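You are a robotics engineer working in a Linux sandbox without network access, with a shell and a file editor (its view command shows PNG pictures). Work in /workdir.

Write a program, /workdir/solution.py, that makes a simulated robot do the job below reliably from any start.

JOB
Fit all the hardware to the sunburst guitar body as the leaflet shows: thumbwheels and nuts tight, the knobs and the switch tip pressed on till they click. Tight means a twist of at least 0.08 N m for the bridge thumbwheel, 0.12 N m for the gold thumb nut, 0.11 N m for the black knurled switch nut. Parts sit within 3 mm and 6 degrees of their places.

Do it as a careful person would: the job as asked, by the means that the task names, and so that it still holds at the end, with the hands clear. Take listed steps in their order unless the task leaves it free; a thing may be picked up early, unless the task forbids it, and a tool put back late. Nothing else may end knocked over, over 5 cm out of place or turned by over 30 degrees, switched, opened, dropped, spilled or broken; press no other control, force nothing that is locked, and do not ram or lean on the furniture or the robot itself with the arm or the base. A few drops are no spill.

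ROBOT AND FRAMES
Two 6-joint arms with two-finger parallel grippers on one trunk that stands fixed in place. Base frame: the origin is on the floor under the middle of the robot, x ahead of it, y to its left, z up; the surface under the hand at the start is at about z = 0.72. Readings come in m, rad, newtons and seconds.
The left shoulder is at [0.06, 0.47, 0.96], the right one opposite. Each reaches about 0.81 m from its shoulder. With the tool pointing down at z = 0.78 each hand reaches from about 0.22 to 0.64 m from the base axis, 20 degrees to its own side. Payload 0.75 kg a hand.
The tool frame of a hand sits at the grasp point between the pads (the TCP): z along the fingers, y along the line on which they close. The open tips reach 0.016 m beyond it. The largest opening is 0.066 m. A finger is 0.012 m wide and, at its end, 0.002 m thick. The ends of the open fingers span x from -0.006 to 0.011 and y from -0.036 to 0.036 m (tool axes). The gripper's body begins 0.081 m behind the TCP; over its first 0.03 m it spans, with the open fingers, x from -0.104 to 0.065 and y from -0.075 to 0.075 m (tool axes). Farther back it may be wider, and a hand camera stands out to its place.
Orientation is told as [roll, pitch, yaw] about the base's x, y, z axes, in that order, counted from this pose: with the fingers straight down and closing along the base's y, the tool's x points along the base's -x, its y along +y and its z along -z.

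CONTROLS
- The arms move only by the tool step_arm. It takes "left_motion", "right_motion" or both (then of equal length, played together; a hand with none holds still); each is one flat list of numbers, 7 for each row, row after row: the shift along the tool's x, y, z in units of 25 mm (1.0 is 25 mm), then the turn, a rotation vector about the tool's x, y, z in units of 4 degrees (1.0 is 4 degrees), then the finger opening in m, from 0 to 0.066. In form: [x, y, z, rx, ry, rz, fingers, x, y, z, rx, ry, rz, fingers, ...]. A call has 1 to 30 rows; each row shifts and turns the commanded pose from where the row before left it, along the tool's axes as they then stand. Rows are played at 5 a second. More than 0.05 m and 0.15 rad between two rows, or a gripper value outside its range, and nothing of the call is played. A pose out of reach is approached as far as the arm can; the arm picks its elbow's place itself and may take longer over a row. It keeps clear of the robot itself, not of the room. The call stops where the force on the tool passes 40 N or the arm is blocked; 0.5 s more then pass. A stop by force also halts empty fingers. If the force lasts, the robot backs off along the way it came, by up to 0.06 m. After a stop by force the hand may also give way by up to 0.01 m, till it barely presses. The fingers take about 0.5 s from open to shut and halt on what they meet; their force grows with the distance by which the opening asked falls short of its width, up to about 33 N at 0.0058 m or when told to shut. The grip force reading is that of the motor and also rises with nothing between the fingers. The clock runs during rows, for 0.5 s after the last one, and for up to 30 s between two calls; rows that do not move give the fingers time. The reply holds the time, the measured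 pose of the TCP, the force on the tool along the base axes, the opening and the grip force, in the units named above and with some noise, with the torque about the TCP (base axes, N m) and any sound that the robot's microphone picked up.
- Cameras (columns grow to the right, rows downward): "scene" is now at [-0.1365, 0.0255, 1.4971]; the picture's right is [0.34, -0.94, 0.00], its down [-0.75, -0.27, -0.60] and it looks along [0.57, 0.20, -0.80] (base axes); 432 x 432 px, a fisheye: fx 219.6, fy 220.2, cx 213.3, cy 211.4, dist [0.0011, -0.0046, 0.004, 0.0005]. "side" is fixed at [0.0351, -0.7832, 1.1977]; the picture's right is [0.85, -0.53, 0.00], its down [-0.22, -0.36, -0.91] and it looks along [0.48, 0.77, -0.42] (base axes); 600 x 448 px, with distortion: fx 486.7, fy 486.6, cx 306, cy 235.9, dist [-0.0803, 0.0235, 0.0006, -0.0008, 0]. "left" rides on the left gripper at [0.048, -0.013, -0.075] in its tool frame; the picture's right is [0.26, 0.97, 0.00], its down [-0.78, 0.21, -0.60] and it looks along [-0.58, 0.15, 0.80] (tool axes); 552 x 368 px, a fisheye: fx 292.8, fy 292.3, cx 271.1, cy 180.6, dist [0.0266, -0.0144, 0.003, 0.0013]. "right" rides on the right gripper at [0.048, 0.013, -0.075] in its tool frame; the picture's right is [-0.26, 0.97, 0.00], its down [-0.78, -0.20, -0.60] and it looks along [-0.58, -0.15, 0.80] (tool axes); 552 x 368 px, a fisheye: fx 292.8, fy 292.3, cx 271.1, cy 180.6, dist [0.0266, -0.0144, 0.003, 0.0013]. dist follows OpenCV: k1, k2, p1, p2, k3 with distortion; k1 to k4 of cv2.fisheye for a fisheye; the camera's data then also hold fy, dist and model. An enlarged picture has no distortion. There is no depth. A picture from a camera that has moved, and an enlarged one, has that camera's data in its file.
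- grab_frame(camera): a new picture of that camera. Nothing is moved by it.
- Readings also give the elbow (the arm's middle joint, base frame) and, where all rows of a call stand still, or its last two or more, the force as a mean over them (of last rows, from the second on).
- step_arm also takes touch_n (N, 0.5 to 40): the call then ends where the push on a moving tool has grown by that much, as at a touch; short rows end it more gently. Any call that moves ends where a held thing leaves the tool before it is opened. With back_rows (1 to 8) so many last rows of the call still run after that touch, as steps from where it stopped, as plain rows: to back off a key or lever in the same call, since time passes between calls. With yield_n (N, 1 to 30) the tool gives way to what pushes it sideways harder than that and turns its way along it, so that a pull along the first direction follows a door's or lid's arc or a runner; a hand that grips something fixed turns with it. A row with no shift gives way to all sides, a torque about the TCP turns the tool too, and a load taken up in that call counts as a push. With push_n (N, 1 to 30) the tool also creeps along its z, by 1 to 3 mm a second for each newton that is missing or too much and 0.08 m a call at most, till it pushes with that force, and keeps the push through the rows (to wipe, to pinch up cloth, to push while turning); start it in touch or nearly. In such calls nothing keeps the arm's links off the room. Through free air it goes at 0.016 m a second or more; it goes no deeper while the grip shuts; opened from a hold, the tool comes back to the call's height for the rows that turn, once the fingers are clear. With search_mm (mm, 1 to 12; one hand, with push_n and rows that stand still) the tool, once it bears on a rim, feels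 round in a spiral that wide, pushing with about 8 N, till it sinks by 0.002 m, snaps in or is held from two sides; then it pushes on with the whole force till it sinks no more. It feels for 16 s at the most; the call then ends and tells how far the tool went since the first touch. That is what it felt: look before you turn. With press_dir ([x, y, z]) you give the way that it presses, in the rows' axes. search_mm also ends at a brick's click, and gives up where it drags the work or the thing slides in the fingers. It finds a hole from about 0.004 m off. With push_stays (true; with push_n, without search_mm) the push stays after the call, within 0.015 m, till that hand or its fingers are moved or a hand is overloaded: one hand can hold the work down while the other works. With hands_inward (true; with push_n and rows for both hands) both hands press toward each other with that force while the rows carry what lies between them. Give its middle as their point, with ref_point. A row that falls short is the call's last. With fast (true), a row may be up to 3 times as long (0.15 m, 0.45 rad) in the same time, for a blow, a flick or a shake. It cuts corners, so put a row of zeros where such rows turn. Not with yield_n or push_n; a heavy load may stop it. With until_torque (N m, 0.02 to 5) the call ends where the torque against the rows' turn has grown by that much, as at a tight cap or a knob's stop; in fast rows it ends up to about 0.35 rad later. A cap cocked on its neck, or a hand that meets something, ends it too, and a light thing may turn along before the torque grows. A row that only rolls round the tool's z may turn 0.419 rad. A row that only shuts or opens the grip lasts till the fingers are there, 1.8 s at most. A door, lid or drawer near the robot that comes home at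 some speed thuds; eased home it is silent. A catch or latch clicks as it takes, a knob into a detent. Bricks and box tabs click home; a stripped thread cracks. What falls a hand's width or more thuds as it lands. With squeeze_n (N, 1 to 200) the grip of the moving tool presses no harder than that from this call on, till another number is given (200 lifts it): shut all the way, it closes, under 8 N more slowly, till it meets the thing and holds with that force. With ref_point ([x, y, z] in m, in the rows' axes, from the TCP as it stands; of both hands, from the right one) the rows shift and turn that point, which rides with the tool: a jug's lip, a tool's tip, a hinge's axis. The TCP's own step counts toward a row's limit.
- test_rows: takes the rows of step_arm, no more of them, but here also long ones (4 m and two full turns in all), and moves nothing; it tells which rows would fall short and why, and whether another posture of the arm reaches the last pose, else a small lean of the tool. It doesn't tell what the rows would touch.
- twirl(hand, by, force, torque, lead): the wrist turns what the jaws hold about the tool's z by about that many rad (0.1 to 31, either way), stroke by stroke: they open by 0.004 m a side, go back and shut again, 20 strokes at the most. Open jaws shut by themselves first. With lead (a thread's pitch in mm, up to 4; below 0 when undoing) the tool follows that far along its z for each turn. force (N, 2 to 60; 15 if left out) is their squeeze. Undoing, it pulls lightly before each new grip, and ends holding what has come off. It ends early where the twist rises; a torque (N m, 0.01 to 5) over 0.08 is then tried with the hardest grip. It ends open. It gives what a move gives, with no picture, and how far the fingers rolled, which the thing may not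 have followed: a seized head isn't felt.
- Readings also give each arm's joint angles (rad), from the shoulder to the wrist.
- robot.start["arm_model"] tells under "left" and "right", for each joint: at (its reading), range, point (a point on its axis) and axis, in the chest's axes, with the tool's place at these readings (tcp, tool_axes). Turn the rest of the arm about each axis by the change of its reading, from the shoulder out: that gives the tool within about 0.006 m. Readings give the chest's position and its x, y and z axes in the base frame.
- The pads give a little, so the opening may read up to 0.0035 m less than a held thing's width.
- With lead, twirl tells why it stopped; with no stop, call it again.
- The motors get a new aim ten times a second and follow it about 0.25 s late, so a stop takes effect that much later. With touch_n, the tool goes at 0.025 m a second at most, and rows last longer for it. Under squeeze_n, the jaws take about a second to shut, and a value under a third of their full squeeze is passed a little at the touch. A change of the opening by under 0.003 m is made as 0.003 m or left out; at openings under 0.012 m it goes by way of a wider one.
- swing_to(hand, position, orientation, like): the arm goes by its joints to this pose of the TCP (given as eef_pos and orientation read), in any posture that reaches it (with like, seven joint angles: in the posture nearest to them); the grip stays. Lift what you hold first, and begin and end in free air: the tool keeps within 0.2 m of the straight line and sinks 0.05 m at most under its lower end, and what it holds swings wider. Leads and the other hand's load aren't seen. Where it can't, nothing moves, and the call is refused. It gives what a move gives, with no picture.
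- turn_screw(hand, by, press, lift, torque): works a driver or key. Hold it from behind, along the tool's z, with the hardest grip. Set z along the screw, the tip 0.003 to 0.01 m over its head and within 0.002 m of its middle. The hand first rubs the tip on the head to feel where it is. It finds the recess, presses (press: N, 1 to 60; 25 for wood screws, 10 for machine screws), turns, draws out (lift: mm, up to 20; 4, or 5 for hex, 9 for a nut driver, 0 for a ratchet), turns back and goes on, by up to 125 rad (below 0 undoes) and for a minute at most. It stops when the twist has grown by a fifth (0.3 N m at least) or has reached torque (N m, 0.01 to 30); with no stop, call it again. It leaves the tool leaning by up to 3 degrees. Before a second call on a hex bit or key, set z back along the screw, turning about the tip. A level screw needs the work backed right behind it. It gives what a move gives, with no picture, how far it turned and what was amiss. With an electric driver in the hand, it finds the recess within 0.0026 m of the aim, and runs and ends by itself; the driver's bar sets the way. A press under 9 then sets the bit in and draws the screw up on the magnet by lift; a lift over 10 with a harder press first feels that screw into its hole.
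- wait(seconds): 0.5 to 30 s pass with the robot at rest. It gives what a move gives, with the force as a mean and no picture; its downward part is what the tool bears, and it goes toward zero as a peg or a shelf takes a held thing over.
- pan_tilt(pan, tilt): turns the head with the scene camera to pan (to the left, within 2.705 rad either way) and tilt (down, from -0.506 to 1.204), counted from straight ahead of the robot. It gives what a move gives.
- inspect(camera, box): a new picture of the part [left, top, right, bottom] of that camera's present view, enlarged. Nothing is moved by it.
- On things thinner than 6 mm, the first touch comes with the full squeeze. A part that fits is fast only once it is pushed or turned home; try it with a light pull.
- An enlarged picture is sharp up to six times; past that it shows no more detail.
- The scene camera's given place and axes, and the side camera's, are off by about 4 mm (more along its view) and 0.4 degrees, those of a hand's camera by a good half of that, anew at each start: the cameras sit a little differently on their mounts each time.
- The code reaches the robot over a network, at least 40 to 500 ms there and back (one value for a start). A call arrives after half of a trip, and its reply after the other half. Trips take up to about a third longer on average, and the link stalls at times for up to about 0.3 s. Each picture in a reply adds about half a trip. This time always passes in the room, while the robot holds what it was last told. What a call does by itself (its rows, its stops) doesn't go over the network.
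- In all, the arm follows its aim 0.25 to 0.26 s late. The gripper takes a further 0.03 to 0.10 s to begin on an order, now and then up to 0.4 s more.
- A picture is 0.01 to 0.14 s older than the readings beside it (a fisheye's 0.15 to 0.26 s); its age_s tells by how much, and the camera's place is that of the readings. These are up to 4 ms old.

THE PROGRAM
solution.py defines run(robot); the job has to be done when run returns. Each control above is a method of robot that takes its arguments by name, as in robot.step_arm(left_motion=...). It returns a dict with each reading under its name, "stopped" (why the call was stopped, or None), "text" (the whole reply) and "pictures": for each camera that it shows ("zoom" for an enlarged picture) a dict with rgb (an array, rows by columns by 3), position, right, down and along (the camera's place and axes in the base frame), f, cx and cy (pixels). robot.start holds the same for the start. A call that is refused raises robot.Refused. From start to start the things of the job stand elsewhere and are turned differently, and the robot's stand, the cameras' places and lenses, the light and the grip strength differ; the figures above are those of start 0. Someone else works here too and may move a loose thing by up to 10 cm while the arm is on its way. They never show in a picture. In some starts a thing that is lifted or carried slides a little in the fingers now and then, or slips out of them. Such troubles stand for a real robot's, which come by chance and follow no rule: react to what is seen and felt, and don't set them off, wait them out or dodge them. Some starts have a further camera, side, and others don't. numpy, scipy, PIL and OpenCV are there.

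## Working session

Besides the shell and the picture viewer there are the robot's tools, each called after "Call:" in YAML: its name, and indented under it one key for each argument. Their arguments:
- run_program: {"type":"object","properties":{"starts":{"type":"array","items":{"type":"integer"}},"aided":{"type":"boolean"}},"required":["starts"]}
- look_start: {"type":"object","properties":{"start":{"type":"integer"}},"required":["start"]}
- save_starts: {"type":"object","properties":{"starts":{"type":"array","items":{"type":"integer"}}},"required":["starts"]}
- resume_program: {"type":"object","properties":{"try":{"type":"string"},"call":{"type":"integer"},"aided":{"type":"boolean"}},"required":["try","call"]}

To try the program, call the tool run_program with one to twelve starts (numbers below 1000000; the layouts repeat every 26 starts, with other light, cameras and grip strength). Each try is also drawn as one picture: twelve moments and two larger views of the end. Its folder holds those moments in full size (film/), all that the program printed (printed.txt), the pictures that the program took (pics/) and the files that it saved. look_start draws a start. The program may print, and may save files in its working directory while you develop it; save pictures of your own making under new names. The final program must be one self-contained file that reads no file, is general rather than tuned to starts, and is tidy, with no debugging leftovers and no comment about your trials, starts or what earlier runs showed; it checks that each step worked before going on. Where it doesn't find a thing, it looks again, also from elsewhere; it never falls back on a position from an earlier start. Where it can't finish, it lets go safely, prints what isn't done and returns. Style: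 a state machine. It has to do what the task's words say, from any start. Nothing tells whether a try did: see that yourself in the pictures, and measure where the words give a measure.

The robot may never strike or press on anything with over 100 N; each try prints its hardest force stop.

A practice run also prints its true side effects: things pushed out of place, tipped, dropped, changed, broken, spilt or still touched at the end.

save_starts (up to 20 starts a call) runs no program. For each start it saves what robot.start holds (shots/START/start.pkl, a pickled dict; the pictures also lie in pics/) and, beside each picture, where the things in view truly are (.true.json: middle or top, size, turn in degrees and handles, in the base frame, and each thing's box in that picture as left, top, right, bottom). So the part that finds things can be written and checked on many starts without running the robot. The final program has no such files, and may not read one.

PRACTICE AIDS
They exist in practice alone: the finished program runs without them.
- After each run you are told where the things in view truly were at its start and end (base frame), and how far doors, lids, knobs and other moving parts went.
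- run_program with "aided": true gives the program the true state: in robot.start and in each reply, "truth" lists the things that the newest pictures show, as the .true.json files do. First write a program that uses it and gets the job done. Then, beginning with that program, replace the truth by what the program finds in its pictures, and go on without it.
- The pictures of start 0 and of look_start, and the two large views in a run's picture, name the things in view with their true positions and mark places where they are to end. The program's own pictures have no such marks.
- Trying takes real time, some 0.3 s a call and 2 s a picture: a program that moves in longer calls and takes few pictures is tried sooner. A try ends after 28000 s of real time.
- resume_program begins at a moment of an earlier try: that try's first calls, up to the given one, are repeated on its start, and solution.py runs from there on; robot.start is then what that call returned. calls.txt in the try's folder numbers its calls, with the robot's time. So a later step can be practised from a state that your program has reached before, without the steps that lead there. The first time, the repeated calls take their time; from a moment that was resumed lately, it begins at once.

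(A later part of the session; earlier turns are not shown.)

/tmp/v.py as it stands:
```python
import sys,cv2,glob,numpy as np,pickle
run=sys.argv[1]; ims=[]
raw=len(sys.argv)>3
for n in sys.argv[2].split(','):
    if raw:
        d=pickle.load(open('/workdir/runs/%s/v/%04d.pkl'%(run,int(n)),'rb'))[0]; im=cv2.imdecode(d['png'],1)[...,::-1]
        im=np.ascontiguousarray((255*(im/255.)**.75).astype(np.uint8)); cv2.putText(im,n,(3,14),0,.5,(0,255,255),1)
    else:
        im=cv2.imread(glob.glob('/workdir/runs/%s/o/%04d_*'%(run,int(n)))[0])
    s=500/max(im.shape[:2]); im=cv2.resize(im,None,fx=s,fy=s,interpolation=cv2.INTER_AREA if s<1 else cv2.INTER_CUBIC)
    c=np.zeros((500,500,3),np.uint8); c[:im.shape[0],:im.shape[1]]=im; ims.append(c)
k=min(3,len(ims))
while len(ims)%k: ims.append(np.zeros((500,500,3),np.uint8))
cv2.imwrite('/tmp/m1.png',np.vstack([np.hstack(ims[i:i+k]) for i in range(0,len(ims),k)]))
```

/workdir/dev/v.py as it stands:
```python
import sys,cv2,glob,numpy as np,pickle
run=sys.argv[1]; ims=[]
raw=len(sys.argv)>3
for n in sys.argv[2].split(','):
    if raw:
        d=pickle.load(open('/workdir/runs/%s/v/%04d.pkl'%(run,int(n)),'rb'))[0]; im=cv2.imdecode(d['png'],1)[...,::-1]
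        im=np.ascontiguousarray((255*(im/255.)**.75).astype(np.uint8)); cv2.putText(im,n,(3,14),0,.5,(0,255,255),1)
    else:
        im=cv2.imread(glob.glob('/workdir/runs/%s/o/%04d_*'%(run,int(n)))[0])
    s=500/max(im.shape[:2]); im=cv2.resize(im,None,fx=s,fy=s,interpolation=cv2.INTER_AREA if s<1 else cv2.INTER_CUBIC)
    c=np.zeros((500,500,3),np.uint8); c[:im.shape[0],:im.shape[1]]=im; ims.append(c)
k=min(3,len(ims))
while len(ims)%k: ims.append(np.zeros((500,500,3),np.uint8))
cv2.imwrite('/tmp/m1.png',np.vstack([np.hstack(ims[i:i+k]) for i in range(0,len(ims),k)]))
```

Call:
run_program:
  starts: [93,100,99,101,103,129,95,97,104,107,112,113]

```text
start 93: the program ran to its end; ended at 415 s after 268 calls; force stops 0; side effects: none; picture: runs/031_start93/film.png
truly, at the start (base frame, m): cream twin-coil pickup middle [0.69, 0.335, 0.742], turned -90.0 degrees; pickup ring middle [0.691, 0.431, 0.733], turned -123.0 degrees; black twin-coil pickup middle [0.595, 0.306, 0.742], turned 89.0 degrees; pickup ring middle [0.575, 0.418, 0.733], turned -90.0 degrees; narrow copper coil middle [0.42, 0.311, 0.742], turned 127.0 degrees; white coil cover middle [0.43, 0.386, 0.736], turned 117.0 degrees; six-saddle bridge middle [0.629, -0.285, 0.736], turned 105.0 degrees; gold tailpiece middle [0.707, -0.305, 0.735], turned -167.0 degrees; cream switch washer middle [0.485, -0.255, 0.738], turned -90.0 degrees; barrel jack middle [0.403, -0.408, 0.743], turned 60.0 degrees; bridge thumbwheel middle [0.503, -0.357, 0.732], turned 86.0 degrees; gold thumb nut middle [0.535, -0.351, 0.735], turned -90.0 degrees; bridge thumbwheel middle [0.451, -0.246, 0.732], turned -173.0 degrees; gold thumb nut middle [0.573, -0.382, 0.735], turned 142.0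 degrees; amber speed knob middle [0.391, -0.356, 0.732], turned 37.0 degrees; amber speed knob middle [0.435, -0.351, 0.736], turned -90.0 degrees
truly, at the end (base frame, m): cream twin-coil pickup middle [0.69, 0.335, 0.742], turned -90.0 degrees; pickup ring middle [0.691, 0.431, 0.733], turned -123.0 degrees; black twin-coil pickup middle [0.595, 0.306, 0.742], turned 89.0 degrees; pickup ring middle [0.575, 0.418, 0.733], turned -90.0 degrees; narrow copper coil middle [0.42, 0.311, 0.742], turned 127.0 degrees; white coil cover middle [0.43, 0.386, 0.736], turned 117.0 degrees; six-saddle bridge middle [0.627, -0.285, 0.736], turned 106.0 degrees; gold tailpiece middle [0.576, 0.174, 0.783], turned 90.0 degrees; cream switch washer middle [0.485, -0.255, 0.738], turned -90.0 degrees; barrel jack middle [0.403, -0.408, 0.743], turned 60.0 degrees; bridge thumbwheel middle [0.503, -0.357, 0.732], turned 86.0 degrees; gold thumb nut middle [0.535, -0.351, 0.735], turned -90.0 degrees; bridge thumbwheel middle [0.451, -0.246, 0.732], turned -173.0 degrees; gold thumb nut middle [0.573, -0.382, 0.735], turned 142.0 degrees; amber speed knob middle [0.484, 0.145, 0.784], turned -52.0 degrees; amber speed knob middle [0.488, 0.075, 0.784], turned -158.0 degrees
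Fitted: tailpiece
Fitted: amber knob
Fitted: amber knob
All the hardware is fitted.

start 100: the program ran to its end; ended at 818 s after 445 calls; force stops 0; side effects: none; picture: runs/031_start100/film.png
truly, at the start (base frame, m): cream twin-coil pickup middle [0.64, 0.385, 0.742], turned -90.0 degrees; pickup ring middle [0.64, 0.468, 0.733], turned -90.0 degrees; black twin-coil pickup middle [0.374, 0.39, 0.742], turned 7.0 degrees; pickup ring middle [0.525, 0.468, 0.733], turned -90.0 degrees; narrow copper coil middle [0.45, 0.35, 0.742], turned 15.0 degrees; white coil cover middle [0.581, 0.359, 0.736], turned -1.0 degrees; six-saddle bridge middle [0.333, -0.247, 0.727], turned -2.0 degrees; gold tailpiece middle [0.62, -0.315, 0.735], turned -90.0 degrees; cream switch washer middle [0.435, -0.205, 0.738], turned -90.0 degrees; barrel jack middle [0.435, -0.349, 0.743], turned -90.0 degrees; bridge thumbwheel middle [0.637, -0.258, 0.732], turned 63.0 degrees; gold thumb nut middle [0.464, -0.264, 0.735], turned -17.0 degrees; bridge thumbwheel middle [0.432, -0.273, 0.732], turned -177.0 degrees; gold thumb nut middle [0.591, -0.355, 0.735], turned 103.0 degrees; amber speed knob middle [0.593, -0.265, 0.736], turned 27.0 degrees; amber speed knob middle [0.482, -0.301, 0.736], turned 83.0 degrees
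truly, at the end (base frame, m): cream twin-coil pickup middle [0.64, 0.385, 0.742], turned -90.0 degrees; pickup ring middle [0.64, 0.468, 0.733], turned -90.0 degrees; black twin-coil pickup middle [0.374, 0.39, 0.742], turned 7.0 degrees; pickup ring middle [0.525, 0.468, 0.733], turned -90.0 degrees; narrow copper coil middle [0.45, 0.35, 0.742], turned 15.0 degrees; white coil cover middle [0.581, 0.359, 0.736], turned -1.0 degrees; six-saddle bridge middle [0.523, 0.179, 0.783], turned 90.0 degrees; gold tailpiece middle [0.62, -0.315, 0.735], turned -90.0 degrees; cream switch washer middle [0.435, -0.205, 0.738], turned -90.0 degrees; barrel jack middle [0.434, -0.35, 0.743], turned -99.0 degrees; bridge thumbwheel middle [0.637, -0.258, 0.732], turned 63.0 degrees; gold thumb nut middle [0.464, -0.264, 0.735], turned -17.0 degrees; bridge thumbwheel middle [0.432, -0.273, 0.732], turned -177.0 degrees; gold thumb nut middle [0.591, -0.355, 0.735], turned 103.0 degrees; amber speed knob middle [0.593, -0.265, 0.736], turned 27.0 degrees; amber speed knob middle [0.482, -0.301, 0.736], turned 83.0 degrees
Fitted: bridge
Fitted: black knob
Fitted: black knob
All the hardware is fitted.

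start 99: the program ran to its end; ended at 924 s after 583 calls; force stops 0; side effects: none; picture: runs/031_start99/film.png
truly, at the start (base frame, m): cream twin-coil pickup middle [0.572, 0.337, 0.742], turned 25.0 degrees; pickup ring middle [0.59, 0.418, 0.733], turned -90.0 degrees; black twin-coil pickup middle [0.475, 0.335, 0.742], turned -90.0 degrees; pickup ring middle [0.475, 0.418, 0.733], turned -90.0 degrees; narrow copper coil middle [0.376, 0.301, 0.742], turned -2.0 degrees; white coil cover middle [0.317, 0.376, 0.736], turned 51.0 degrees; six-saddle bridge middle [0.574, -0.309, 0.736], turned 94.0 degrees; gold tailpiece middle [0.57, -0.365, 0.735], turned -90.0 degrees; cream switch washer middle [0.385, -0.255, 0.738], turned -90.0 degrees; barrel jack middle [0.385, -0.399, 0.743], turned -90.0 degrees; bridge thumbwheel middle [0.483, -0.261, 0.732], turned 92.0 degrees; gold thumb nut middle [0.29, -0.249, 0.726], turned -119.0 degrees; bridge thumbwheel middle [0.292, -0.306, 0.729], turned -97.0 degrees; gold thumb nut middle [0.571, -0.418, 0.735], turned 9.0 degrees; amber speed knob middle [0.588, -0.252, 0.736], turned -141.0 degrees; amber speed knob middle [0.291, -0.352, 0.732], turned 43.0 degrees
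truly, at the end (base frame, m): cream twin-coil pickup middle [0.572, 0.337, 0.742], turned 25.0 degrees; pickup ring middle [0.59, 0.418, 0.733], turned -90.0 degrees; black twin-coil pickup middle [0.475, 0.335, 0.742], turned -90.0 degrees; pickup ring middle [0.475, 0.418, 0.733], turned -90.0 degrees; narrow copper coil middle [0.376, 0.301, 0.742], turned -2.0 degrees; white coil cover middle [0.317, 0.376, 0.736], turned 51.0 degrees; six-saddle bridge middle [0.574, -0.309, 0.736], turned 94.0 degrees; gold tailpiece middle [0.57, -0.365, 0.735], turned -90.0 degrees; cream switch washer middle [0.385, -0.255, 0.738], turned -90.0 degrees; barrel jack middle [0.385, -0.399, 0.743], turned -90.0 degrees; bridge thumbwheel middle [0.437, 0.128, 0.779], turned -101.0 degrees; gold thumb nut middle [0.29, -0.249, 0.726], turned -119.0 degrees; bridge thumbwheel middle [0.292, -0.306, 0.729], turned -97.0 degrees; gold thumb nut middle [0.571, -0.418, 0.735], turned 9.0 degrees; amber speed knob middle [0.588, -0.252, 0.736], turned -141.0 degrees; amber speed knob middle [0.291, -0.352, 0.732], turned 42.0 degrees
Fitted: thumbwheel
time up

start 101: the program ran to its end; ended at 720 s after 409 calls; force stops 0; side effects: gt knob3 is still touched; picture: runs/031_start101/film.png
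truly, at the start (base frame, m): cream twin-coil pickup middle [0.565, 0.409, 0.742], turned -170.0 degrees; pickup ring middle [0.59, 0.518, 0.733], turned -90.0 degrees; black twin-coil pickup middle [0.406, 0.418, 0.742], turned 150.0 degrees; pickup ring middle [0.475, 0.518, 0.733], turned -90.0 degrees; narrow copper coil middle [0.317, 0.415, 0.742], turned -135.0 degrees; white coil cover middle [0.396, 0.526, 0.736], turned 179.0 degrees; six-saddle bridge middle [0.57, -0.19, 0.736], turned -90.0 degrees; gold tailpiece middle [0.57, -0.265, 0.735], turned -90.0 degrees; cream switch washer middle [0.385, -0.155, 0.738], turned -90.0 degrees; barrel jack middle [0.479, -0.299, 0.743], turned 65.0 degrees; bridge thumbwheel middle [0.391, -0.197, 0.732], turned 73.0 degrees; gold thumb nut middle [0.486, -0.155, 0.735], turned 77.0 degrees; bridge thumbwheel middle [0.423, -0.261, 0.732], turned -63.0 degrees; gold thumb nut middle [0.557, -0.32, 0.735], turned -80.0 degrees; amber speed knob middle [0.335, -0.155, 0.736], turned -90.0 degrees; amber speed knob middle [0.308, -0.199, 0.736], turned 3.0 degrees
truly, at the end (base frame, m): cream twin-coil pickup middle [0.566, 0.408, 0.742], turned -170.0 degrees; pickup ring middle [0.591, 0.517, 0.733], turned -90.0 degrees; black twin-coil pickup middle [0.407, 0.417, 0.742], turned 150.0 degrees; pickup ring middle [0.476, 0.517, 0.733], turned -90.0 degrees; narrow copper coil middle [0.318, 0.415, 0.742], turned -135.0 degrees; white coil cover middle [0.397, 0.525, 0.736], turned 179.0 degrees; six-saddle bridge middle [0.571, -0.191, 0.736], turned -90.0 degrees; gold tailpiece middle [0.571, -0.266, 0.735], turned -90.0 degrees; cream switch washer middle [0.386, -0.156, 0.738], turned -90.0 degrees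; barrel jack middle [0.48, -0.3, 0.743], turned 65.0 degrees; bridge thumbwheel middle [0.392, -0.198, 0.732], turned 73.0 degrees; gold thumb nut middle [0.487, -0.156, 0.735], turned 77.0 degrees; bridge thumbwheel middle [0.424, -0.262, 0.732], turned -63.0 degrees; gold thumb nut middle [0.558, -0.321, 0.735], turned -80.0 degrees; amber speed knob middle [0.336, -0.156, 0.736], turned -90.0 degrees; amber speed knob middle [0.309, -0.2, 0.736], turned 3.0 degrees
Fitted: black knob
black knob: the part has turned in the fingers
black knob: the part has turned in the fingers
black knob: the part does not find its seat
black knob: the part does not find its seat
black knob: the part is not seen in the fingers
time up

start 103: the program ran to its end; ended at 469 s after 318 calls; force stops 0; side effects: none; picture: runs/031_start103/film.png
truly, at the start (base frame, m): cream twin-coil pickup middle [0.49, 0.435, 0.742], turned -90.0 degrees; pickup ring middle [0.49, 0.518, 0.733], turned -90.0 degrees; black twin-coil pickup middle [0.407, 0.461, 0.742], turned -90.0 degrees; pickup ring middle [0.375, 0.518, 0.733], turned -90.0 degrees; narrow copper coil middle [0.331, 0.442, 0.742], turned -146.0 degrees; white coil cover middle [0.243, 0.487, 0.736], turned 53.0 degrees; six-saddle bridge middle [0.473, -0.173, 0.736], turned -87.0 degrees; gold tailpiece middle [0.51, -0.262, 0.735], turned 132.0 degrees; cream switch washer middle [0.285, -0.155, 0.738], turned -90.0 degrees; barrel jack middle [0.42, -0.288, 0.743], turned 11.0 degrees; bridge thumbwheel middle [0.301, -0.188, 0.732], turned 158.0 degrees; gold thumb nut middle [0.38, -0.26, 0.735], turned -67.0 degrees; bridge thumbwheel middle [0.397, -0.18, 0.732], turned -135.0 degrees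; gold thumb nut middle [0.218, -0.342, 0.727], turned 176.0 degrees; amber speed knob middle [0.235, -0.155, 0.736], turned -90.0 degrees; amber speed knob middle [0.187, -0.204, 0.727], turned 122.0 degrees
truly, at the end (base frame, m): cream twin-coil pickup middle [0.49, 0.435, 0.742], turned -90.0 degrees; pickup ring middle [0.49, 0.518, 0.733], turned -90.0 degrees; black twin-coil pickup middle [0.407, 0.461, 0.742], turned -90.0 degrees; pickup ring middle [0.375, 0.518, 0.733], turned -90.0 degrees; narrow copper coil middle [0.331, 0.442, 0.742], turned -146.0 degrees; white coil cover middle [0.243, 0.487, 0.736], turned 53.0 degrees; six-saddle bridge middle [0.473, -0.173, 0.736], turned -87.0 degrees; gold tailpiece middle [0.51, -0.262, 0.735], turned 132.0 degrees; cream switch washer middle [0.285, -0.155, 0.738], turned -90.0 degrees; barrel jack middle [0.42, -0.288, 0.743], turned 11.0 degrees; bridge thumbwheel middle [0.301, -0.188, 0.732], turned 158.0 degrees; gold thumb nut middle [0.38, -0.26, 0.735], turned -67.0 degrees; bridge thumbwheel middle [0.397, -0.18, 0.732], turned -135.0 degrees; gold thumb nut middle [0.218, -0.342, 0.727], turned 176.0 degrees; amber speed knob middle [0.287, 0.175, 0.784], turned -55.0 degrees; amber speed knob middle [0.283, 0.245, 0.784], turned 110.0 degrees
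Fitted: amber knob
Fitted: amber knob
Fitted: black knob
Fitted: black knob
All the hardware is fitted.

start 129: the program ran to its end; ended at 587 s after 280 calls; force stops 0; side effects: none; picture: runs/031_start129/film.png
truly, at the start (base frame, m): cream twin-coil pickup middle [0.49, 0.435, 0.742], turned -90.0 degrees; pickup ring middle [0.49, 0.518, 0.733], turned -90.0 degrees; black twin-coil pickup middle [0.407, 0.461, 0.742], turned -90.0 degrees; pickup ring middle [0.375, 0.518, 0.733], turned -90.0 degrees; narrow copper coil middle [0.331, 0.442, 0.742], turned -146.0 degrees; white coil cover middle [0.243, 0.487, 0.736], turned 53.0 degrees; six-saddle bridge middle [0.473, -0.173, 0.736], turned -87.0 degrees; gold tailpiece middle [0.51, -0.262, 0.735], turned 132.0 degrees; cream switch washer middle [0.285, -0.155, 0.738], turned -90.0 degrees; barrel jack middle [0.42, -0.288, 0.743], turned 11.0 degrees; bridge thumbwheel middle [0.301, -0.188, 0.732], turned 158.0 degrees; gold thumb nut middle [0.38, -0.26, 0.735], turned -67.0 degrees; bridge thumbwheel middle [0.397, -0.18, 0.732], turned -135.0 degrees; gold thumb nut middle [0.218, -0.342, 0.727], turned 176.0 degrees; amber speed knob middle [0.235, -0.155, 0.736], turned -90.0 degrees; amber speed knob middle [0.187, -0.204, 0.727], turned 122.0 degrees
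truly, at the end (base frame, m): cream twin-coil pickup middle [0.49, 0.435, 0.742], turned -90.0 degrees; pickup ring middle [0.49, 0.518, 0.733], turned -90.0 degrees; black twin-coil pickup middle [0.407, 0.461, 0.742], turned -90.0 degrees; pickup ring middle [0.375, 0.518, 0.733], turned -90.0 degrees; narrow copper coil middle [0.331, 0.442, 0.742], turned -146.0 degrees; white coil cover middle [0.243, 0.487, 0.736], turned 53.0 degrees; six-saddle bridge middle [0.473, -0.173, 0.736], turned -87.0 degrees; gold tailpiece middle [0.374, 0.276, 0.783], turned -90.0 degrees; cream switch washer middle [0.285, -0.155, 0.738], turned -90.0 degrees; barrel jack middle [0.42, -0.288, 0.743], turned 11.0 degrees; bridge thumbwheel middle [0.301, -0.188, 0.732], turned 158.0 degrees; gold thumb nut middle [0.332, 0.276, 0.795], turned 112.0 degrees; bridge thumbwheel middle [0.397, -0.18, 0.732], turned -135.0 degrees; gold thumb nut middle [0.218, -0.342, 0.727], turned 176.0 degrees; amber speed knob middle [0.235, -0.155, 0.736], turned -90.0 degrees; amber speed knob middle [0.187, -0.204, 0.727], turned 122.0 degrees
Fitted: tailpiece
Fitted: thumb nut
All the hardware is fitted.

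start 95: the program ran to its end; ended at 482 s after 324 calls; force stops 0; side effects: none; picture: runs/031_start95/film.png
truly, at the start (base frame, m): cream twin-coil pickup middle [0.69, 0.335, 0.742], turned -90.0 degrees; pickup ring middle [0.69, 0.418, 0.733], turned -90.0 degrees; black twin-coil pickup middle [0.593, 0.332, 0.742], turned 67.0 degrees; pickup ring middle [0.503, 0.419, 0.733], turned -80.0 degrees; narrow copper coil middle [0.527, 0.311, 0.742], turned -7.0 degrees; white coil cover middle [0.398, 0.415, 0.736], turned 47.0 degrees; six-saddle bridge middle [0.67, -0.29, 0.736], turned -90.0 degrees; gold tailpiece middle [0.67, -0.365, 0.735], turned -90.0 degrees; cream switch washer middle [0.485, -0.255, 0.738], turned -90.0 degrees; barrel jack middle [0.61, -0.415, 0.743], turned 69.0 degrees; bridge thumbwheel middle [0.535, -0.255, 0.732], turned -90.0 degrees; gold thumb nut middle [0.579, -0.258, 0.735], turned 94.0 degrees; bridge thumbwheel middle [0.432, -0.362, 0.732], turned -97.0 degrees; gold thumb nut middle [0.491, -0.392, 0.735], turned -49.0 degrees; amber speed knob middle [0.435, -0.255, 0.736], turned -90.0 degrees; amber speed knob middle [0.577, -0.315, 0.736], turned -3.0 degrees
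truly, at the end (base frame, m): cream twin-coil pickup middle [0.69, 0.335, 0.742], turned -90.0 degrees; pickup ring middle [0.69, 0.418, 0.733], turned -90.0 degrees; black twin-coil pickup middle [0.593, 0.332, 0.742], turned 67.0 degrees; pickup ring middle [0.503, 0.419, 0.733], turned -80.0 degrees; narrow copper coil middle [0.527, 0.311, 0.742], turned -7.0 degrees; white coil cover middle [0.576, 0.024, 0.781], turned -90.0 degrees; six-saddle bridge middle [0.67, -0.29, 0.736], turned -90.0 degrees; gold tailpiece middle [0.67, -0.365, 0.735], turned -90.0 degrees; cream switch washer middle [0.661, -0.065, 0.775], turned -40.0 degrees; barrel jack middle [0.61, -0.415, 0.743], turned 69.0 degrees; bridge thumbwheel middle [0.535, -0.255, 0.732], turned -90.0 degrees; gold thumb nut middle [0.579, -0.258, 0.735], turned 94.0 degrees; bridge thumbwheel middle [0.432, -0.362, 0.732], turned -97.0 degrees; gold thumb nut middle [0.491, -0.392, 0.735], turned -49.0 degrees; amber speed knob middle [0.435, -0.255, 0.736], turned -90.0 degrees; amber speed knob middle [0.577, -0.315, 0.736], turned -3.0 degrees
Fitted: washer
Fitted: black knob
Fitted: black knob
Fitted: coil cover
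All the hardware is fitted.

start 97: the program ran to its end; ended at 725 s after 370 calls; force stops 0; side effects: gt wheel0 is still touched; picture: runs/031_start97/film.png
truly, at the start (base frame, m): cream twin-coil pickup middle [0.521, 0.386, 0.742], turned 125.0 degrees; pickup ring middle [0.54, 0.468, 0.733], turned -90.0 degrees; black twin-coil pickup middle [0.275, 0.339, 0.742], turned 87.0 degrees; pickup ring middle [0.405, 0.391, 0.733], turned 102.0 degrees; narrow copper coil middle [0.407, 0.481, 0.742], turned -158.0 degrees; white coil cover middle [0.298, 0.42, 0.736], turned -18.0 degrees; six-saddle bridge middle [0.509, -0.214, 0.736], turned 112.0 degrees; gold tailpiece middle [0.461, -0.324, 0.735], turned -17.0 degrees; cream switch washer middle [0.335, -0.205, 0.738], turned -90.0 degrees; barrel jack middle [0.346, -0.348, 0.743], turned -78.0 degrees; bridge thumbwheel middle [0.41, -0.237, 0.732], turned 53.0 degrees; gold thumb nut middle [0.406, -0.309, 0.735], turned -55.0 degrees; bridge thumbwheel middle [0.232, -0.215, 0.723], turned -155.0 degrees; gold thumb nut middle [0.508, -0.357, 0.735], turned -165.0 degrees; amber speed knob middle [0.285, -0.205, 0.736], turned -90.0 degrees; amber speed knob middle [0.364, -0.271, 0.736], turned 66.0 degrees
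truly, at the end (base frame, m): cream twin-coil pickup middle [0.522, 0.386, 0.742], turned 125.0 degrees; pickup ring middle [0.541, 0.468, 0.733], turned -90.0 degrees; black twin-coil pickup middle [0.276, 0.339, 0.742], turned 87.0 degrees; pickup ring middle [0.406, 0.391, 0.733], turned 102.0 degrees; narrow copper coil middle [0.408, 0.481, 0.742], turned -158.0 degrees; white coil cover middle [0.299, 0.42, 0.736], turned -18.0 degrees; six-saddle bridge middle [0.509, -0.214, 0.736], turned 112.0 degrees; gold tailpiece middle [0.461, -0.324, 0.735], turned -17.0 degrees; cream switch washer middle [0.335, -0.205, 0.738], turned -90.0 degrees; barrel jack middle [0.346, -0.348, 0.743], turned -78.0 degrees; bridge thumbwheel middle [0.462, 0.178, 0.779], turned -156.0 degrees; gold thumb nut middle [0.406, -0.309, 0.735], turned -55.0 degrees; bridge thumbwheel middle [0.388, 0.178, 0.779], turned -62.0 degrees; gold thumb nut middle [0.508, -0.357, 0.735], turned -165.0 degrees; amber speed knob middle [0.285, -0.205, 0.736], turned -90.0 degrees; amber speed knob middle [0.364, -0.271, 0.736], turned 66.0 degrees
Fitted: switch tip
Fitted: thumbwheel
time up

start 104: the program ran to its end; ended at 420 s after 295 calls; force stops 0; side effects: none; picture: runs/031_start104/film.png
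truly, at the start (base frame, m): cream twin-coil pickup middle [0.59, 0.335, 0.742], turned -90.0 degrees; pickup ring middle [0.583, 0.433, 0.733], turned 25.0 degrees; black twin-coil pickup middle [0.47, 0.321, 0.742], turned -117.0 degrees; pickup ring middle [0.475, 0.418, 0.733], turned -90.0 degrees; narrow copper coil middle [0.335, 0.315, 0.742], turned -53.0 degrees; white coil cover middle [0.357, 0.393, 0.736], turned 47.0 degrees; six-saddle bridge middle [0.489, -0.319, 0.736], turned -84.0 degrees; gold tailpiece middle [0.614, -0.333, 0.735], turned -78.0 degrees; cream switch washer middle [0.385, -0.255, 0.738], turned -90.0 degrees; barrel jack middle [0.433, -0.388, 0.743], turned 87.0 degrees; bridge thumbwheel middle [0.352, -0.321, 0.732], turned 8.0 degrees; gold thumb nut middle [0.289, -0.257, 0.726], turned 31.0 degrees; bridge thumbwheel middle [0.476, -0.245, 0.732], turned -173.0 degrees; gold thumb nut middle [0.499, -0.397, 0.735], turned -109.0 degrees; amber speed knob middle [0.334, -0.271, 0.736], turned 22.0 degrees; amber speed knob middle [0.29, -0.365, 0.732], turned 153.0 degrees
truly, at the end (base frame, m): cream twin-coil pickup middle [0.59, 0.335, 0.742], turned -90.0 degrees; pickup ring middle [0.583, 0.433, 0.733], turned 25.0 degrees; black twin-coil pickup middle [0.47, 0.321, 0.742], turned -117.0 degrees; pickup ring middle [0.475, 0.418, 0.733], turned -90.0 degrees; narrow copper coil middle [0.475, 0.026, 0.773], turned 90.0 degrees; white coil cover middle [0.475, 0.026, 0.782], turned -90.0 degrees; six-saddle bridge middle [0.489, -0.319, 0.736], turned -84.0 degrees; gold tailpiece middle [0.614, -0.333, 0.735], turned -78.0 degrees; cream switch washer middle [0.385, -0.255, 0.738], turned -90.0 degrees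; barrel jack middle [0.433, -0.388, 0.743], turned 87.0 degrees; bridge thumbwheel middle [0.352, -0.321, 0.732], turned 8.0 degrees; gold thumb nut middle [0.289, -0.257, 0.726], turned 31.0 degrees; bridge thumbwheel middle [0.476, -0.245, 0.732], turned -173.0 degrees; gold thumb nut middle [0.499, -0.397, 0.735], turned -109.0 degrees; amber speed knob middle [0.334, -0.271, 0.736], turned 22.0 degrees; amber speed knob middle [0.29, -0.365, 0.732], turned 154.0 degrees
copper coil: dev drop
Fitted: copper coil
coil cover: dev drop
Fitted: coil cover
Fitted: switch tip
All the hardware is fitted.

start 107: the program ran to its end; ended at 516 s after 346 calls; force stops 0; side effects: none; picture: runs/031_start107/film.png
truly, at the start (base frame, m): cream twin-coil pickup middle [0.429, 0.526, 0.742], turned 88.0 degrees; pickup ring middle [0.607, 0.512, 0.733], turned -177.0 degrees; black twin-coil pickup middle [0.505, 0.419, 0.742], turned 50.0 degrees; pickup ring middle [0.525, 0.518, 0.733], turned -90.0 degrees; narrow copper coil middle [0.404, 0.393, 0.742], turned 82.0 degrees; white coil cover middle [0.356, 0.493, 0.736], turned -19.0 degrees; six-saddle bridge middle [0.62, -0.19, 0.736], turned -90.0 degrees; gold tailpiece middle [0.634, -0.271, 0.735], turned -81.0 degrees; cream switch washer middle [0.435, -0.155, 0.738], turned -90.0 degrees; barrel jack middle [0.468, -0.28, 0.743], turned -170.0 degrees; bridge thumbwheel middle [0.611, -0.151, 0.732], turned 114.0 degrees; gold thumb nut middle [0.464, -0.243, 0.735], turned -177.0 degrees; bridge thumbwheel middle [0.585, -0.224, 0.732], turned -160.0 degrees; gold thumb nut middle [0.358, -0.305, 0.735], turned -137.0 degrees; amber speed knob middle [0.385, -0.155,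 0.736], turned -90.0 degrees; amber speed knob middle [0.539, -0.174, 0.736], turned -133.0 degrees
truly, at the end (base frame, m): cream twin-coil pickup middle [0.429, 0.526, 0.742], turned 88.0 degrees; pickup ring middle [0.607, 0.512, 0.733], turned -177.0 degrees; black twin-coil pickup middle [0.505, 0.419, 0.742], turned 50.0 degrees; pickup ring middle [0.525, 0.518, 0.733], turned -90.0 degrees; narrow copper coil middle [0.404, 0.393, 0.742], turned 82.0 degrees; white coil cover middle [0.356, 0.493, 0.736], turned -19.0 degrees; six-saddle bridge middle [0.524, 0.229, 0.783], turned 90.0 degrees; gold tailpiece middle [0.524, 0.276, 0.783], turned -90.0 degrees; cream switch washer middle [0.435, -0.155, 0.738], turned -90.0 degrees; barrel jack middle [0.468, -0.28, 0.743], turned -170.0 degrees; bridge thumbwheel middle [0.611, -0.151, 0.732], turned 114.0 degrees; gold thumb nut middle [0.464, -0.243, 0.735], turned -177.0 degrees; bridge thumbwheel middle [0.585, -0.224, 0.732], turned -160.0 degrees; gold thumb nut middle [0.358, -0.305, 0.735], turned -137.0 degrees; amber speed knob middle [0.385, -0.155, 0.736], turned -90.0 degrees; amber speed knob middle [0.539, -0.174, 0.736], turned -133.0 degrees
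bridge: dev drop
Fitted: bridge
tailpiece: dev drop
Fitted: tailpiece
Fitted: switch tip
All the hardware is fitted.

start 112: the program ran to its end; ended at 1110 s after 567 calls; force stops 0; side effects: none; picture: runs/031_start112/film.png
truly, at the start (base frame, m): cream twin-coil pickup middle [0.64, 0.285, 0.742], turned -90.0 degrees; pickup ring middle [0.64, 0.368, 0.733], turned -90.0 degrees; black twin-coil pickup middle [0.433, 0.238, 0.742], turned -89.0 degrees; pickup ring middle [0.504, 0.373, 0.733], turned -19.0 degrees; narrow copper coil middle [0.401, 0.305, 0.742], turned 119.0 degrees; white coil cover middle [0.514, 0.259, 0.736], turned -39.0 degrees; six-saddle bridge middle [0.62, -0.34, 0.736], turned -90.0 degrees; gold tailpiece middle [0.659, -0.413, 0.735], turned -14.0 degrees; cream switch washer middle [0.435, -0.305, 0.738], turned -90.0 degrees; barrel jack middle [0.608, -0.453, 0.743], turned -173.0 degrees; bridge thumbwheel middle [0.332, -0.398, 0.723], turned 138.0 degrees; gold thumb nut middle [0.553, -0.295, 0.735], turned -90.0 degrees; bridge thumbwheel middle [0.497, -0.395, 0.732], turned -113.0 degrees; gold thumb nut middle [0.426, -0.475, 0.735], turned -128.0 degrees; amber speed knob middle [0.34, -0.301, 0.732], turned 109.0 degrees; amber speed knob middle [0.427, -0.419, 0.736], turned 51.0 degrees
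truly, at the end (base frame, m): cream twin-coil pickup middle [0.64, 0.285, 0.742], turned -90.0 degrees; pickup ring middle [0.64, 0.368, 0.733], turned -90.0 degrees; black twin-coil pickup middle [0.433, 0.238, 0.742], turned -89.0 degrees; pickup ring middle [0.504, 0.373, 0.733], turned -19.0 degrees; narrow copper coil middle [0.418, 0.163, 0.782], turned -46.0 degrees; white coil cover middle [0.514, 0.259, 0.736], turned -39.0 degrees; six-saddle bridge middle [0.525, -0.152, 0.781], turned -90.0 degrees; gold tailpiece middle [0.659, -0.413, 0.735], turned -14.0 degrees; cream switch washer middle [0.435, -0.305, 0.738], turned -90.0 degrees; barrel jack middle [0.608, -0.453, 0.743], turned -173.0 degrees; bridge thumbwheel middle [0.332, -0.398, 0.723], turned 138.0 degrees; gold thumb nut middle [0.553, -0.295, 0.735], turned -90.0 degrees; bridge thumbwheel middle [0.497, -0.395, 0.732], turned -113.0 degrees; gold thumb nut middle [0.426, -0.475, 0.735], turned -128.0 degrees; amber speed knob middle [0.34, -0.301, 0.732], turned 109.0 degrees; amber speed knob middle [0.427, -0.419, 0.736], turned 51.0 degrees
copper coil: dev drop
Not done: copper coil, bridge, coil cover
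bridge: dev drop
time up

start 113: the program ran to its end; ended at 637 s after 400 calls; force stops 0; side effects: none; picture: runs/031_start113/film.png
truly, at the start (base frame, m): cream twin-coil pickup middle [0.677, 0.264, 0.742], turned 146.0 degrees; pickup ring middle [0.69, 0.368, 0.733], turned -90.0 degrees; black twin-coil pickup middle [0.521, 0.263, 0.742], turned 156.0 degrees; pickup ring middle [0.534, 0.385, 0.733], turned 60.0 degrees; narrow copper coil middle [0.432, 0.252, 0.742], turned 96.0 degrees; white coil cover middle [0.419, 0.368, 0.736], turned -179.0 degrees; six-saddle bridge middle [0.67, -0.34, 0.736], turned -90.0 degrees; gold tailpiece middle [0.699, -0.397, 0.735], turned 126.0 degrees; cream switch washer middle [0.485, -0.305, 0.738], turned -90.0 degrees; barrel jack middle [0.585, -0.448, 0.743], turned -69.0 degrees; bridge thumbwheel middle [0.715, -0.298, 0.732], turned -97.0 degrees; gold thumb nut middle [0.424, -0.319, 0.735], turned -9.0 degrees; bridge thumbwheel middle [0.636, -0.3, 0.732], turned 24.0 degrees; gold thumb nut middle [0.665, -0.479, 0.735], turned -18.0 degrees; amber speed knob middle [0.496, -0.373, 0.736], turned 70.0 degrees; amber speed knob middle [0.439, -0.375, 0.736], turned 162.0 degrees
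truly, at the end (base frame, m): cream twin-coil pickup middle [0.677, 0.264, 0.742], turned 146.0 degrees; pickup ring middle [0.69, 0.368, 0.733], turned -90.0 degrees; black twin-coil pickup middle [0.521, 0.263, 0.742], turned 156.0 degrees; pickup ring middle [0.534, 0.385, 0.733], turned 60.0 degrees; narrow copper coil middle [0.432, 0.252, 0.742], turned 95.0 degrees; white coil cover middle [0.419, 0.368, 0.736], turned -179.0 degrees; six-saddle bridge middle [0.67, -0.34, 0.736], turned -90.0 degrees; gold tailpiece middle [0.699, -0.397, 0.735], turned 126.0 degrees; cream switch washer middle [0.485, -0.305, 0.738], turned -90.0 degrees; barrel jack middle [0.486, 0.162, 0.77], turned -28.0 degrees; bridge thumbwheel middle [0.715, -0.298, 0.732], turned -97.0 degrees; gold thumb nut middle [0.424, -0.319, 0.735], turned -9.0 degrees; bridge thumbwheel middle [0.537, 0.078, 0.779], turned 145.0 degrees; gold thumb nut middle [0.665, -0.479, 0.735], turned -18.0 degrees; amber speed knob middle [0.486, 0.025, 0.784], turned 71.0 degrees; amber speed knob middle [0.442, -0.343, 0.736], turned 162.0 degrees
jack: dev drop
Fitted: jack
amber knob: dev drop
Fitted: amber knob
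thumbwheel: dev drop
Fitted: thumbwheel
All the hardware is fitted.
```

```bash
cd /workdir; for s in 99 101 112; do echo "== $s"; grep -E "STATE|MISHAP|STOCK|^PLAN|WAY|LYING|DEV" runs/031_start$s/log.txt | cut -c1-190 | sed 's/ cpu.*pic/ pic/' | tail -n $([ $s = 101 ] && echo 34 || echo 28); done
```

```text
== 99
STATE PLAN thumbwheel tries 7 real 1473 pic 194
PLAN none [ 222.2 -365.8    0.2]
STATE SEARCH thumbwheel tries 8 real 1474 pic 194
STOCK 19 amber knob boa [-181 -372   -5] 30 q0.82; switch tip boa [ -67 -392    5] 89 q0.69; bridge boa [  99 -328    1] 2 q0.53; jack boa [ -90 -421   -1] 1 q0.58
STOCK 20 amber knob boa [-181 -372   -5] 30 q0.82; switch tip boa [ -67 -392    5] 89 q0.69; jack boa [ -90 -421   -2] 1 q0.58; thumbwheel boa [ 221 -366    0] 91 q0.51
STOCK 20 amber knob boa [-181 -372   -5] 30 q0.82; switch tip boa [ -67 -392    5] 89 q0.69; jack boa [ -90 -421   -2] 1 q0.58; thumbwheel boa [ 209 -396    0] 93 q0.50
STATE PLAN thumbwheel tries 8 real 1560 pic 210
PLAN none [ 209.  -396.4    0.3]
STATE SEARCH thumbwheel tries 9 real 1560 pic 210
STOCK 19 amber knob boa [-181 -372   -5] 30 q0.82; switch tip boa [ -67 -392    5] 89 q0.69; jack boa [ -90 -421   -2] 1 q0.58
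STOCK 20 amber knob boa [-181 -372   -5] 30 q0.82; switch tip boa [ -67 -392    5] 89 q0.71; jack boa [ -90 -421   -2] 1 q0.60; thumbwheel boa [ 224 -365    0] 91 q0.53
STOCK 20 amber knob boa [-181 -372   -5] 30 q0.82; switch tip boa [ -67 -392    5] 89 q0.71; jack boa [ -90 -421   -2] 1 q0.60; thumbwheel boa [ 224 -365    0] 91 q0.39
STATE PLAN thumbwheel tries 9 real 1636 pic 226
PLAN none [ 223.7 -365.4    0.3]
STATE SEARCH thumbwheel tries 10 real 1637 pic 226
STOCK 19 amber knob boa [-181 -372   -5] 30 q0.82; bridge boa [  99 -328    2] 2 q0.56; switch tip boa [ -67 -392    5] 89 q0.71; jack boa [ -90 -421   -2] 1 q0.60
STOCK 20 amber knob boa [-181 -372   -5] 30 q0.82; switch tip boa [ -67 -392    5] 89 q0.69; jack boa [ -90 -421   -2] 1 q0.56; thumbwheel boa [ 223 -365    0] 91 q0.53
STOCK 20 amber knob boa [-181 -372   -5] 30 q0.82; switch tip boa [ -67 -392    5] 89 q0.69; jack boa [ -90 -421   -2] 1 q0.56; thumbwheel boa [ 222 -366    0] 91 q0.43
STATE PLAN thumbwheel tries 10 real 1717 pic 242
PLAN none [ 221.9 -365.9    0.3]
STATE SEARCH thumbwheel tries 11 real 1718 pic 242
STOCK 19 amber knob boa [-181 -372   -5] 30 q0.82; bridge boa [  99 -328    2] 3 q0.55; switch tip boa [ -67 -392    5] 89 q0.69; jack boa [ -90 -421   -2] 1 q0.56
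STOCK 20 amber knob boa [-181 -372   -5] 30 q0.82; switch tip boa [ -67 -392    5] 89 q0.69; jack boa [ -90 -421   -2] 1 q0.57; thumbwheel boa [ 222 -365    0] 91 q0.52
STOCK 20 amber knob boa [-181 -372   -5] 30 q0.82; switch tip boa [ -67 -392    5] 89 q0.69; jack boa [ -90 -421   -2] 1 q0.57; thumbwheel boa [ 221 -366    0] 91 q0.46
STATE PLAN thumbwheel tries 11 real 1803 pic 258
PLAN none [ 221.3 -365.9    0.2]
STATE SEARCH thumbwheel tries 12 real 1804 pic 258
STOCK 20 amber knob boa [-181 -372   -5] 30 q0.82; bridge boa [  99 -328    2] 3 q0.55; switch tip boa [ -67 -392    5] 89 q0.69; jack boa [ -90 -421   -2] 1 q0.57; thumbwheel boa [ 216 -367
== 101
STATE CARRY black knob tries 5 real 859 pic 93
WAY body 4.79 3.26 [-90. -90.   0.]
STATE PLAN black knob tries 5 real 905 pic 96
PLAN black knob left from body [-90. -90.   0.] lean 0 cost 0.276 0.277 tilt 0 exact True skew 0 gap 35.8 arc 0
STATE PICK black knob tries 6 real 905 pic 96
LYING black knob body True 0.547 [ 0.4 -1.4  2.1  1.6 -7.1 -0.3]
STATE CARRY black knob tries 6 real 948 pic 100
WAY goal 0.191 0 [-131.7  145.9    4.9]
STATE INSERT black knob tries 6 real 951 pic 101
MISHAP INSERT the part has turned in the fingers
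STATE RECOVER black knob tries 7 real 1062 pic 113
STATE CARRY black knob tries 7 real 1076 pic 115
WAY goal 1.19 0 [-131.7  145.9    4.9]
STATE INSERT black knob tries 7 real 1078 pic 116
MISHAP INSERT the part has turned in the fingers
STATE RECOVER black knob tries 8 real 1179 pic 126
STATE CARRY black knob tries 8 real 1191 pic 128
WAY goal 2.54 0 [-131.7  145.9    4.9]
STATE INSERT black knob tries 8 real 1193 pic 129
MISHAP INSERT the part does not find its seat
STATE RECOVER black knob tries 9 real 1487 pic 157
STATE CARRY black knob tries 9 real 1496 pic 159
WAY goal 4.08 0 [-131.7  145.9    4.9]
STATE INSERT black knob tries 9 real 1498 pic 160
MISHAP INSERT the part does not find its seat
STATE RECOVER black knob tries 10 real 1791 pic 188
STATE CARRY black knob tries 10 real 1804 pic 190
WAY goal 4.33 0 [-131.7  145.9    4.9]
STATE INSERT black knob tries 10 real 1807 pic 191
MISHAP INSERT the part is not seen in the fingers
STATE RECOVER black knob tries 11 real 1830 pic 193
STATE CARRY black knob tries 11 real 1840 pic 195
WAY goal 4.62 0 [-131.7  145.9    4.9]
STATE INSERT black knob tries 11 real 1843 pic 196
== 112
PLAN copper coil left from board [102.9 225.6   2. ] lean 0.704 cost 1.48 13.4 tilt 28 exact True skew 0 gap 27.6 arc 0
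STATE PICK copper coil tries 20 real 1302 pic 184
LYING copper coil board False 0.548 [ 0. -0. -0. -0. -0. -0.]
STATE GIVE_UP copper coil tries 21 real 1315 pic 186
STATE NEXT copper coil tries 0 real 1318 pic 186
STATE PLAN bridge tries 0 real 1318 pic 186
PLAN bridge right from board [  95.3 -310.2    0.3] lean 0.193 cost 0.374 8.23 tilt 15 exact True skew 0 gap 26 arc 0
STATE PICK bridge tries 1 real 1318 pic 186
LYING bridge board True 0.719 [  0.3   0.2   0.  -36.4   2.4  -4.2]
STATE CARRY bridge tries 1 real 1349 pic 190
DEV dropped at [   0.8 -122.4   85.9]
MISHAP CARRY dev drop
STATE RECOVER bridge tries 2 real 1357 pic 190
STATE SEARCH bridge tries 3 real 1359 pic 190
STOCK 20 amber knob boa [-181 -271   -4] 30 q0.84; switch tip boa [ -24 -343    5] 90 q0.76; copper coil boa [103 226   2] 0 q0.57; bridge boa [141 -64   9] 89 q0.50; switch nut boa [ -30 -2
STOCK 20 amber knob boa [-181 -271   -4] 30 q0.84; switch tip boa [ -24 -343    5] 90 q0.76; copper coil boa [103 226   2] 0 q0.57; bridge boa [144 -65   9] 91 q0.48; switch nut boa [ -30 -2
STATE PLAN bridge tries 3 real 1401 pic 198
PLAN none [144.2 -64.9   9.1]
STATE SEARCH bridge tries 4 real 1403 pic 198
STOCK 19 amber knob boa [-181 -271   -4] 30 q0.84; switch tip boa [ -24 -343    5] 90 q0.76; copper coil boa [103 226   2] 0 q0.57; switch nut boa [ -30 -286    0] 0 q0.57
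STOCK 20 amber knob boa [-181 -271   -4] 30 q0.84; switch tip boa [ -24 -343    5] 90 q0.76; copper coil boa [103 226   2] 0 q0.57; bridge bod [  -1 -129    0] 1 q0.43
STOCK 19 amber knob boa [-181 -271   -4] 30 q0.84; switch tip boa [ -24 -343    5] 90 q0.76; copper coil boa [103 226   2] 0 q0.57
STOCK 19 amber knob boa [-181 -271   -4] 30 q0.84; switch tip boa [ -24 -343    5] 90 q0.76; copper coil boa [100 227   2] 2 q0.56
STOCK 20 amber knob boa [-181 -271   -4] 30 q0.86; bridge boa [ 109 -377    7] 90 q0.57; switch tip boa [ -23 -342    5] 90 q0.74; copper coil boa [100 227   2] 2 q0.56; switch nut boa [ -30
STOCK 19 amber knob boa [-181 -271   -4] 30 q0.86; switch tip boa [ -23 -342    5] 90 q0.74; copper coil boa [100 227   2] 2 q0.56; jack boa [  83 -424   -1] 0 q0.59; switch nut boa [ -30 -2
STOCK 19 amber knob boa [-181 -271   -4] 30 q0.86; switch tip boa [ -23 -342    5] 90 q0.74; jack boa [  83 -424   -1] 0 q0.59; switch nut boa [ -30 -286    0] 1 q0.60; copper coil boa [-220
STOCK 20 amber knob boa [-181 -271   -4] 30 q0.86; pickup ring boa [-21 407  -2] 1 q0.62; pickup ring boa [116 402   0] 1 q0.60; switch tip boa [ -23 -342    5] 90 q0.74; bridge bod [ -10 -1
STOCK 19 amber knob boa [-181 -271   -4] 30 q0.86; pickup ring boa [-21 407  -2] 1 q0.62; pickup ring boa [116 402   0] 1 q0.60; switch tip boa [ -23 -342    5] 90 q0.74; jack boa [  83 -424
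```

```bash
cd /workdir; grep -E "STATE|MISHAP|STOCK|^PLAN|WAY|LYING|DEV" runs/031_start99/log.txt | grep -E "STOCK|PLAN|SEARCH" | head -22 | sed 's/ cpu.*pic/ pic/; s/amber knob boa [^;]*;//; s/switch tip boa [^;]*;//; s/jack boa [^;]*;//' | cut -c1-190;  grep -E "STATE|MISHAP|STOCK|^PLAN|WAY|LYING|HELD" runs/031_start101/log.txt | awk '/STATE NEXT black/{f=1} f' | head -30 | cut -c1-190 | sed 's/ cpu.*pic/ pic/'; python3 dev/v.py 031_start101 78,79,80,84,86,88,90,92,93,98,99,100 2>&1 | tail -1
```

```text
STOCK 20    black knob boa [-128 -321    0] 1 q0.60; thumbwheel boa [ 225 -365    0] 93 q0.52
STATE PLAN thumbwheel tries 0 real 290 pic 30
STOCK 19    black knob boa [-128 -321    0] 1 q0.60
PLAN thumbwheel right from board [   8.1 -280.5    0.1] lean 1.17 cost 0.517 5.68 tilt 15 exact True skew 0 gap 30.1 arc 0
STATE PLAN thumbwheel tries 1 real 401 pic 43
PLAN thumbwheel left from body [-100.   10.    0.] lean 0 cost 0.00169 1.79 tilt 0 exact True skew 0 gap 30.1 arc 0
PLAN thumbwheel left from body [-36.5 101.8   7.9] lean 1.05 cost 1.78 1.79 tilt 0 exact True skew 0 gap 26.1 arc 288
STATE PLAN thumbwheel tries 0 real 842 pic 76
STATE SEARCH thumbwheel tries 1 real 842 pic 76
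STOCK 19    black knob boa [-128 -321    0] 1 q0.60
STOCK 20    black knob boa [-128 -321    0] 1 q0.60; thumbwheel bod [-126 -146    9] 90 q0.41
STOCK 19    black knob boa [-128 -321    0] 1 q0.60
STOCK 20    thumbwheel boa [-183 -325   -2] 10 q0.41
STOCK 20    black knob boa [-128 -321   -1] 0 q0.54; thumbwheel boa [-179 -326    0] 89 q0.52
STATE PLAN thumbwheel tries 1 real 1009 pic 104
PLAN thumbwheel right from board [-179.4 -326.1    0.1] lean 89.8 cost 0.063 20.5 tilt 90 exact False skew 0 gap 18.1 arc 0
STATE SEARCH thumbwheel tries 3 real 1020 pic 106
STOCK 19   switch nut boa [  -8 -318    0] 0 q0.62;  black knob boa [-128 -322   -1] 1 q0.53
STOCK 19  bridge boa [ 100 -329    0] 0 q0.61;  jack boa [ -90 -420   -1] 0 q0.59
STOCK 20    thumbwheel boa [ 222 -365    0] 91 q0.53
STOCK 20    thumbwheel boa [ 209 -397    0] 93 q0.48
STATE PLAN thumbwheel tries 3 real 1173 pic 130
STATE NEXT black knob tries 2 real 661 pic 69
STATE PLAN black knob tries 0 real 661 pic 69
PLAN black knob right from board [ -81.2 -472.8    2.7] lean 93.5 cost 3.37 11.4 tilt 52.5 exact True skew 0 gap 35.8 arc 0
STATE PICK black knob tries 1 real 662 pic 69
LYING black knob board True 0.305 [-1.2  1.7  0.2 -0.2  1.2 19.2]
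STATE SEARCH black knob tries 2 real 683 pic 71
STOCK 20 switch tip boa [ 121 -276    5] 89 q0.68; black knob boa [ -81 -473    3] 95 q0.60; thumbwheel boa [ -84 -317    0] 0 q0.52; switch nut boa [-125 -315    0] 0 q0.50; jack boa [   6 
STOCK 20 switch tip boa [ 121 -276    5] 89 q0.68; black knob boa [ -81 -473    3] 94 q0.57; thumbwheel boa [ -84 -317    0] 0 q0.52; switch nut boa [-125 -315    0] 0 q0.50; jack boa [   6 
STATE PLAN black knob tries 2 real 743 pic 79
PLAN black knob right from board [ -81.1 -472.7    2.7] lean 94.9 cost 3.56 11.6 tilt 52.5 exact True skew 0 gap 35.8 arc 0
STATE PICK black knob tries 3 real 744 pic 79
LYING black knob board True 0.282 [-1.5  1.6  0.3  3.6  2.7 20.9]
STATE SEARCH black knob tries 4 real 760 pic 81
STOCK 20 switch tip boa [ 121 -276    5] 89 q0.68; black knob boa [ -81 -473    3] 95 q0.63; thumbwheel boa [ -84 -316    0] 0 q0.52; switch nut boa [-125 -315    0] 0 q0.50; jack boa [   5 
STOCK 20 switch tip boa [ 121 -276    5] 89 q0.68; black knob boa [ -81 -473    3] 95 q0.55; thumbwheel boa [ -84 -316    0] 0 q0.52; switch nut boa [-125 -315    0] 0 q0.50; jack boa [   5 
STATE PLAN black knob tries 4 real 827 pic 89
PLAN black knob right from board [ -81.2 -472.7    2.8] lean 95.1 cost 3.58 11.6 tilt 52.5 exact True skew 0 gap 35.8 arc 0
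STATE PICK black knob tries 5 real 828 pic 89
LYING black knob board True 0.319 [ -1.6   1.7   0.5 -46.3  -6.6  42. ]
STATE CARRY black knob tries 5 real 859 pic 93
HELD 21.5 [ -0.6  -0.2  -0.   15.7 -34.7  20.3] 0.374
WAY body 4.79 3.26 [-90. -90.   0.]
STATE PLAN black knob tries 5 real 905 pic 96
PLAN black knob left from body [-90. -90.   0.] lean 0 cost 0.276 0.277 tilt 0 exact True skew 0 gap 35.8 arc 0
STATE PICK black knob tries 6 real 905 pic 96
LYING black knob body True 0.547 [ 0.4 -1.4  2.1  1.6 -7.1 -0.3]
STATE CARRY black knob tries 6 real 948 pic 100
HELD 22.6 [ -0.8   0.5   0.4 -45.5 127.   -0. ] 0.442
WAY goal 0.191 0 [-131.7  145.9    4.9]
STATE INSERT black knob tries 6 real 951 pic 101
```

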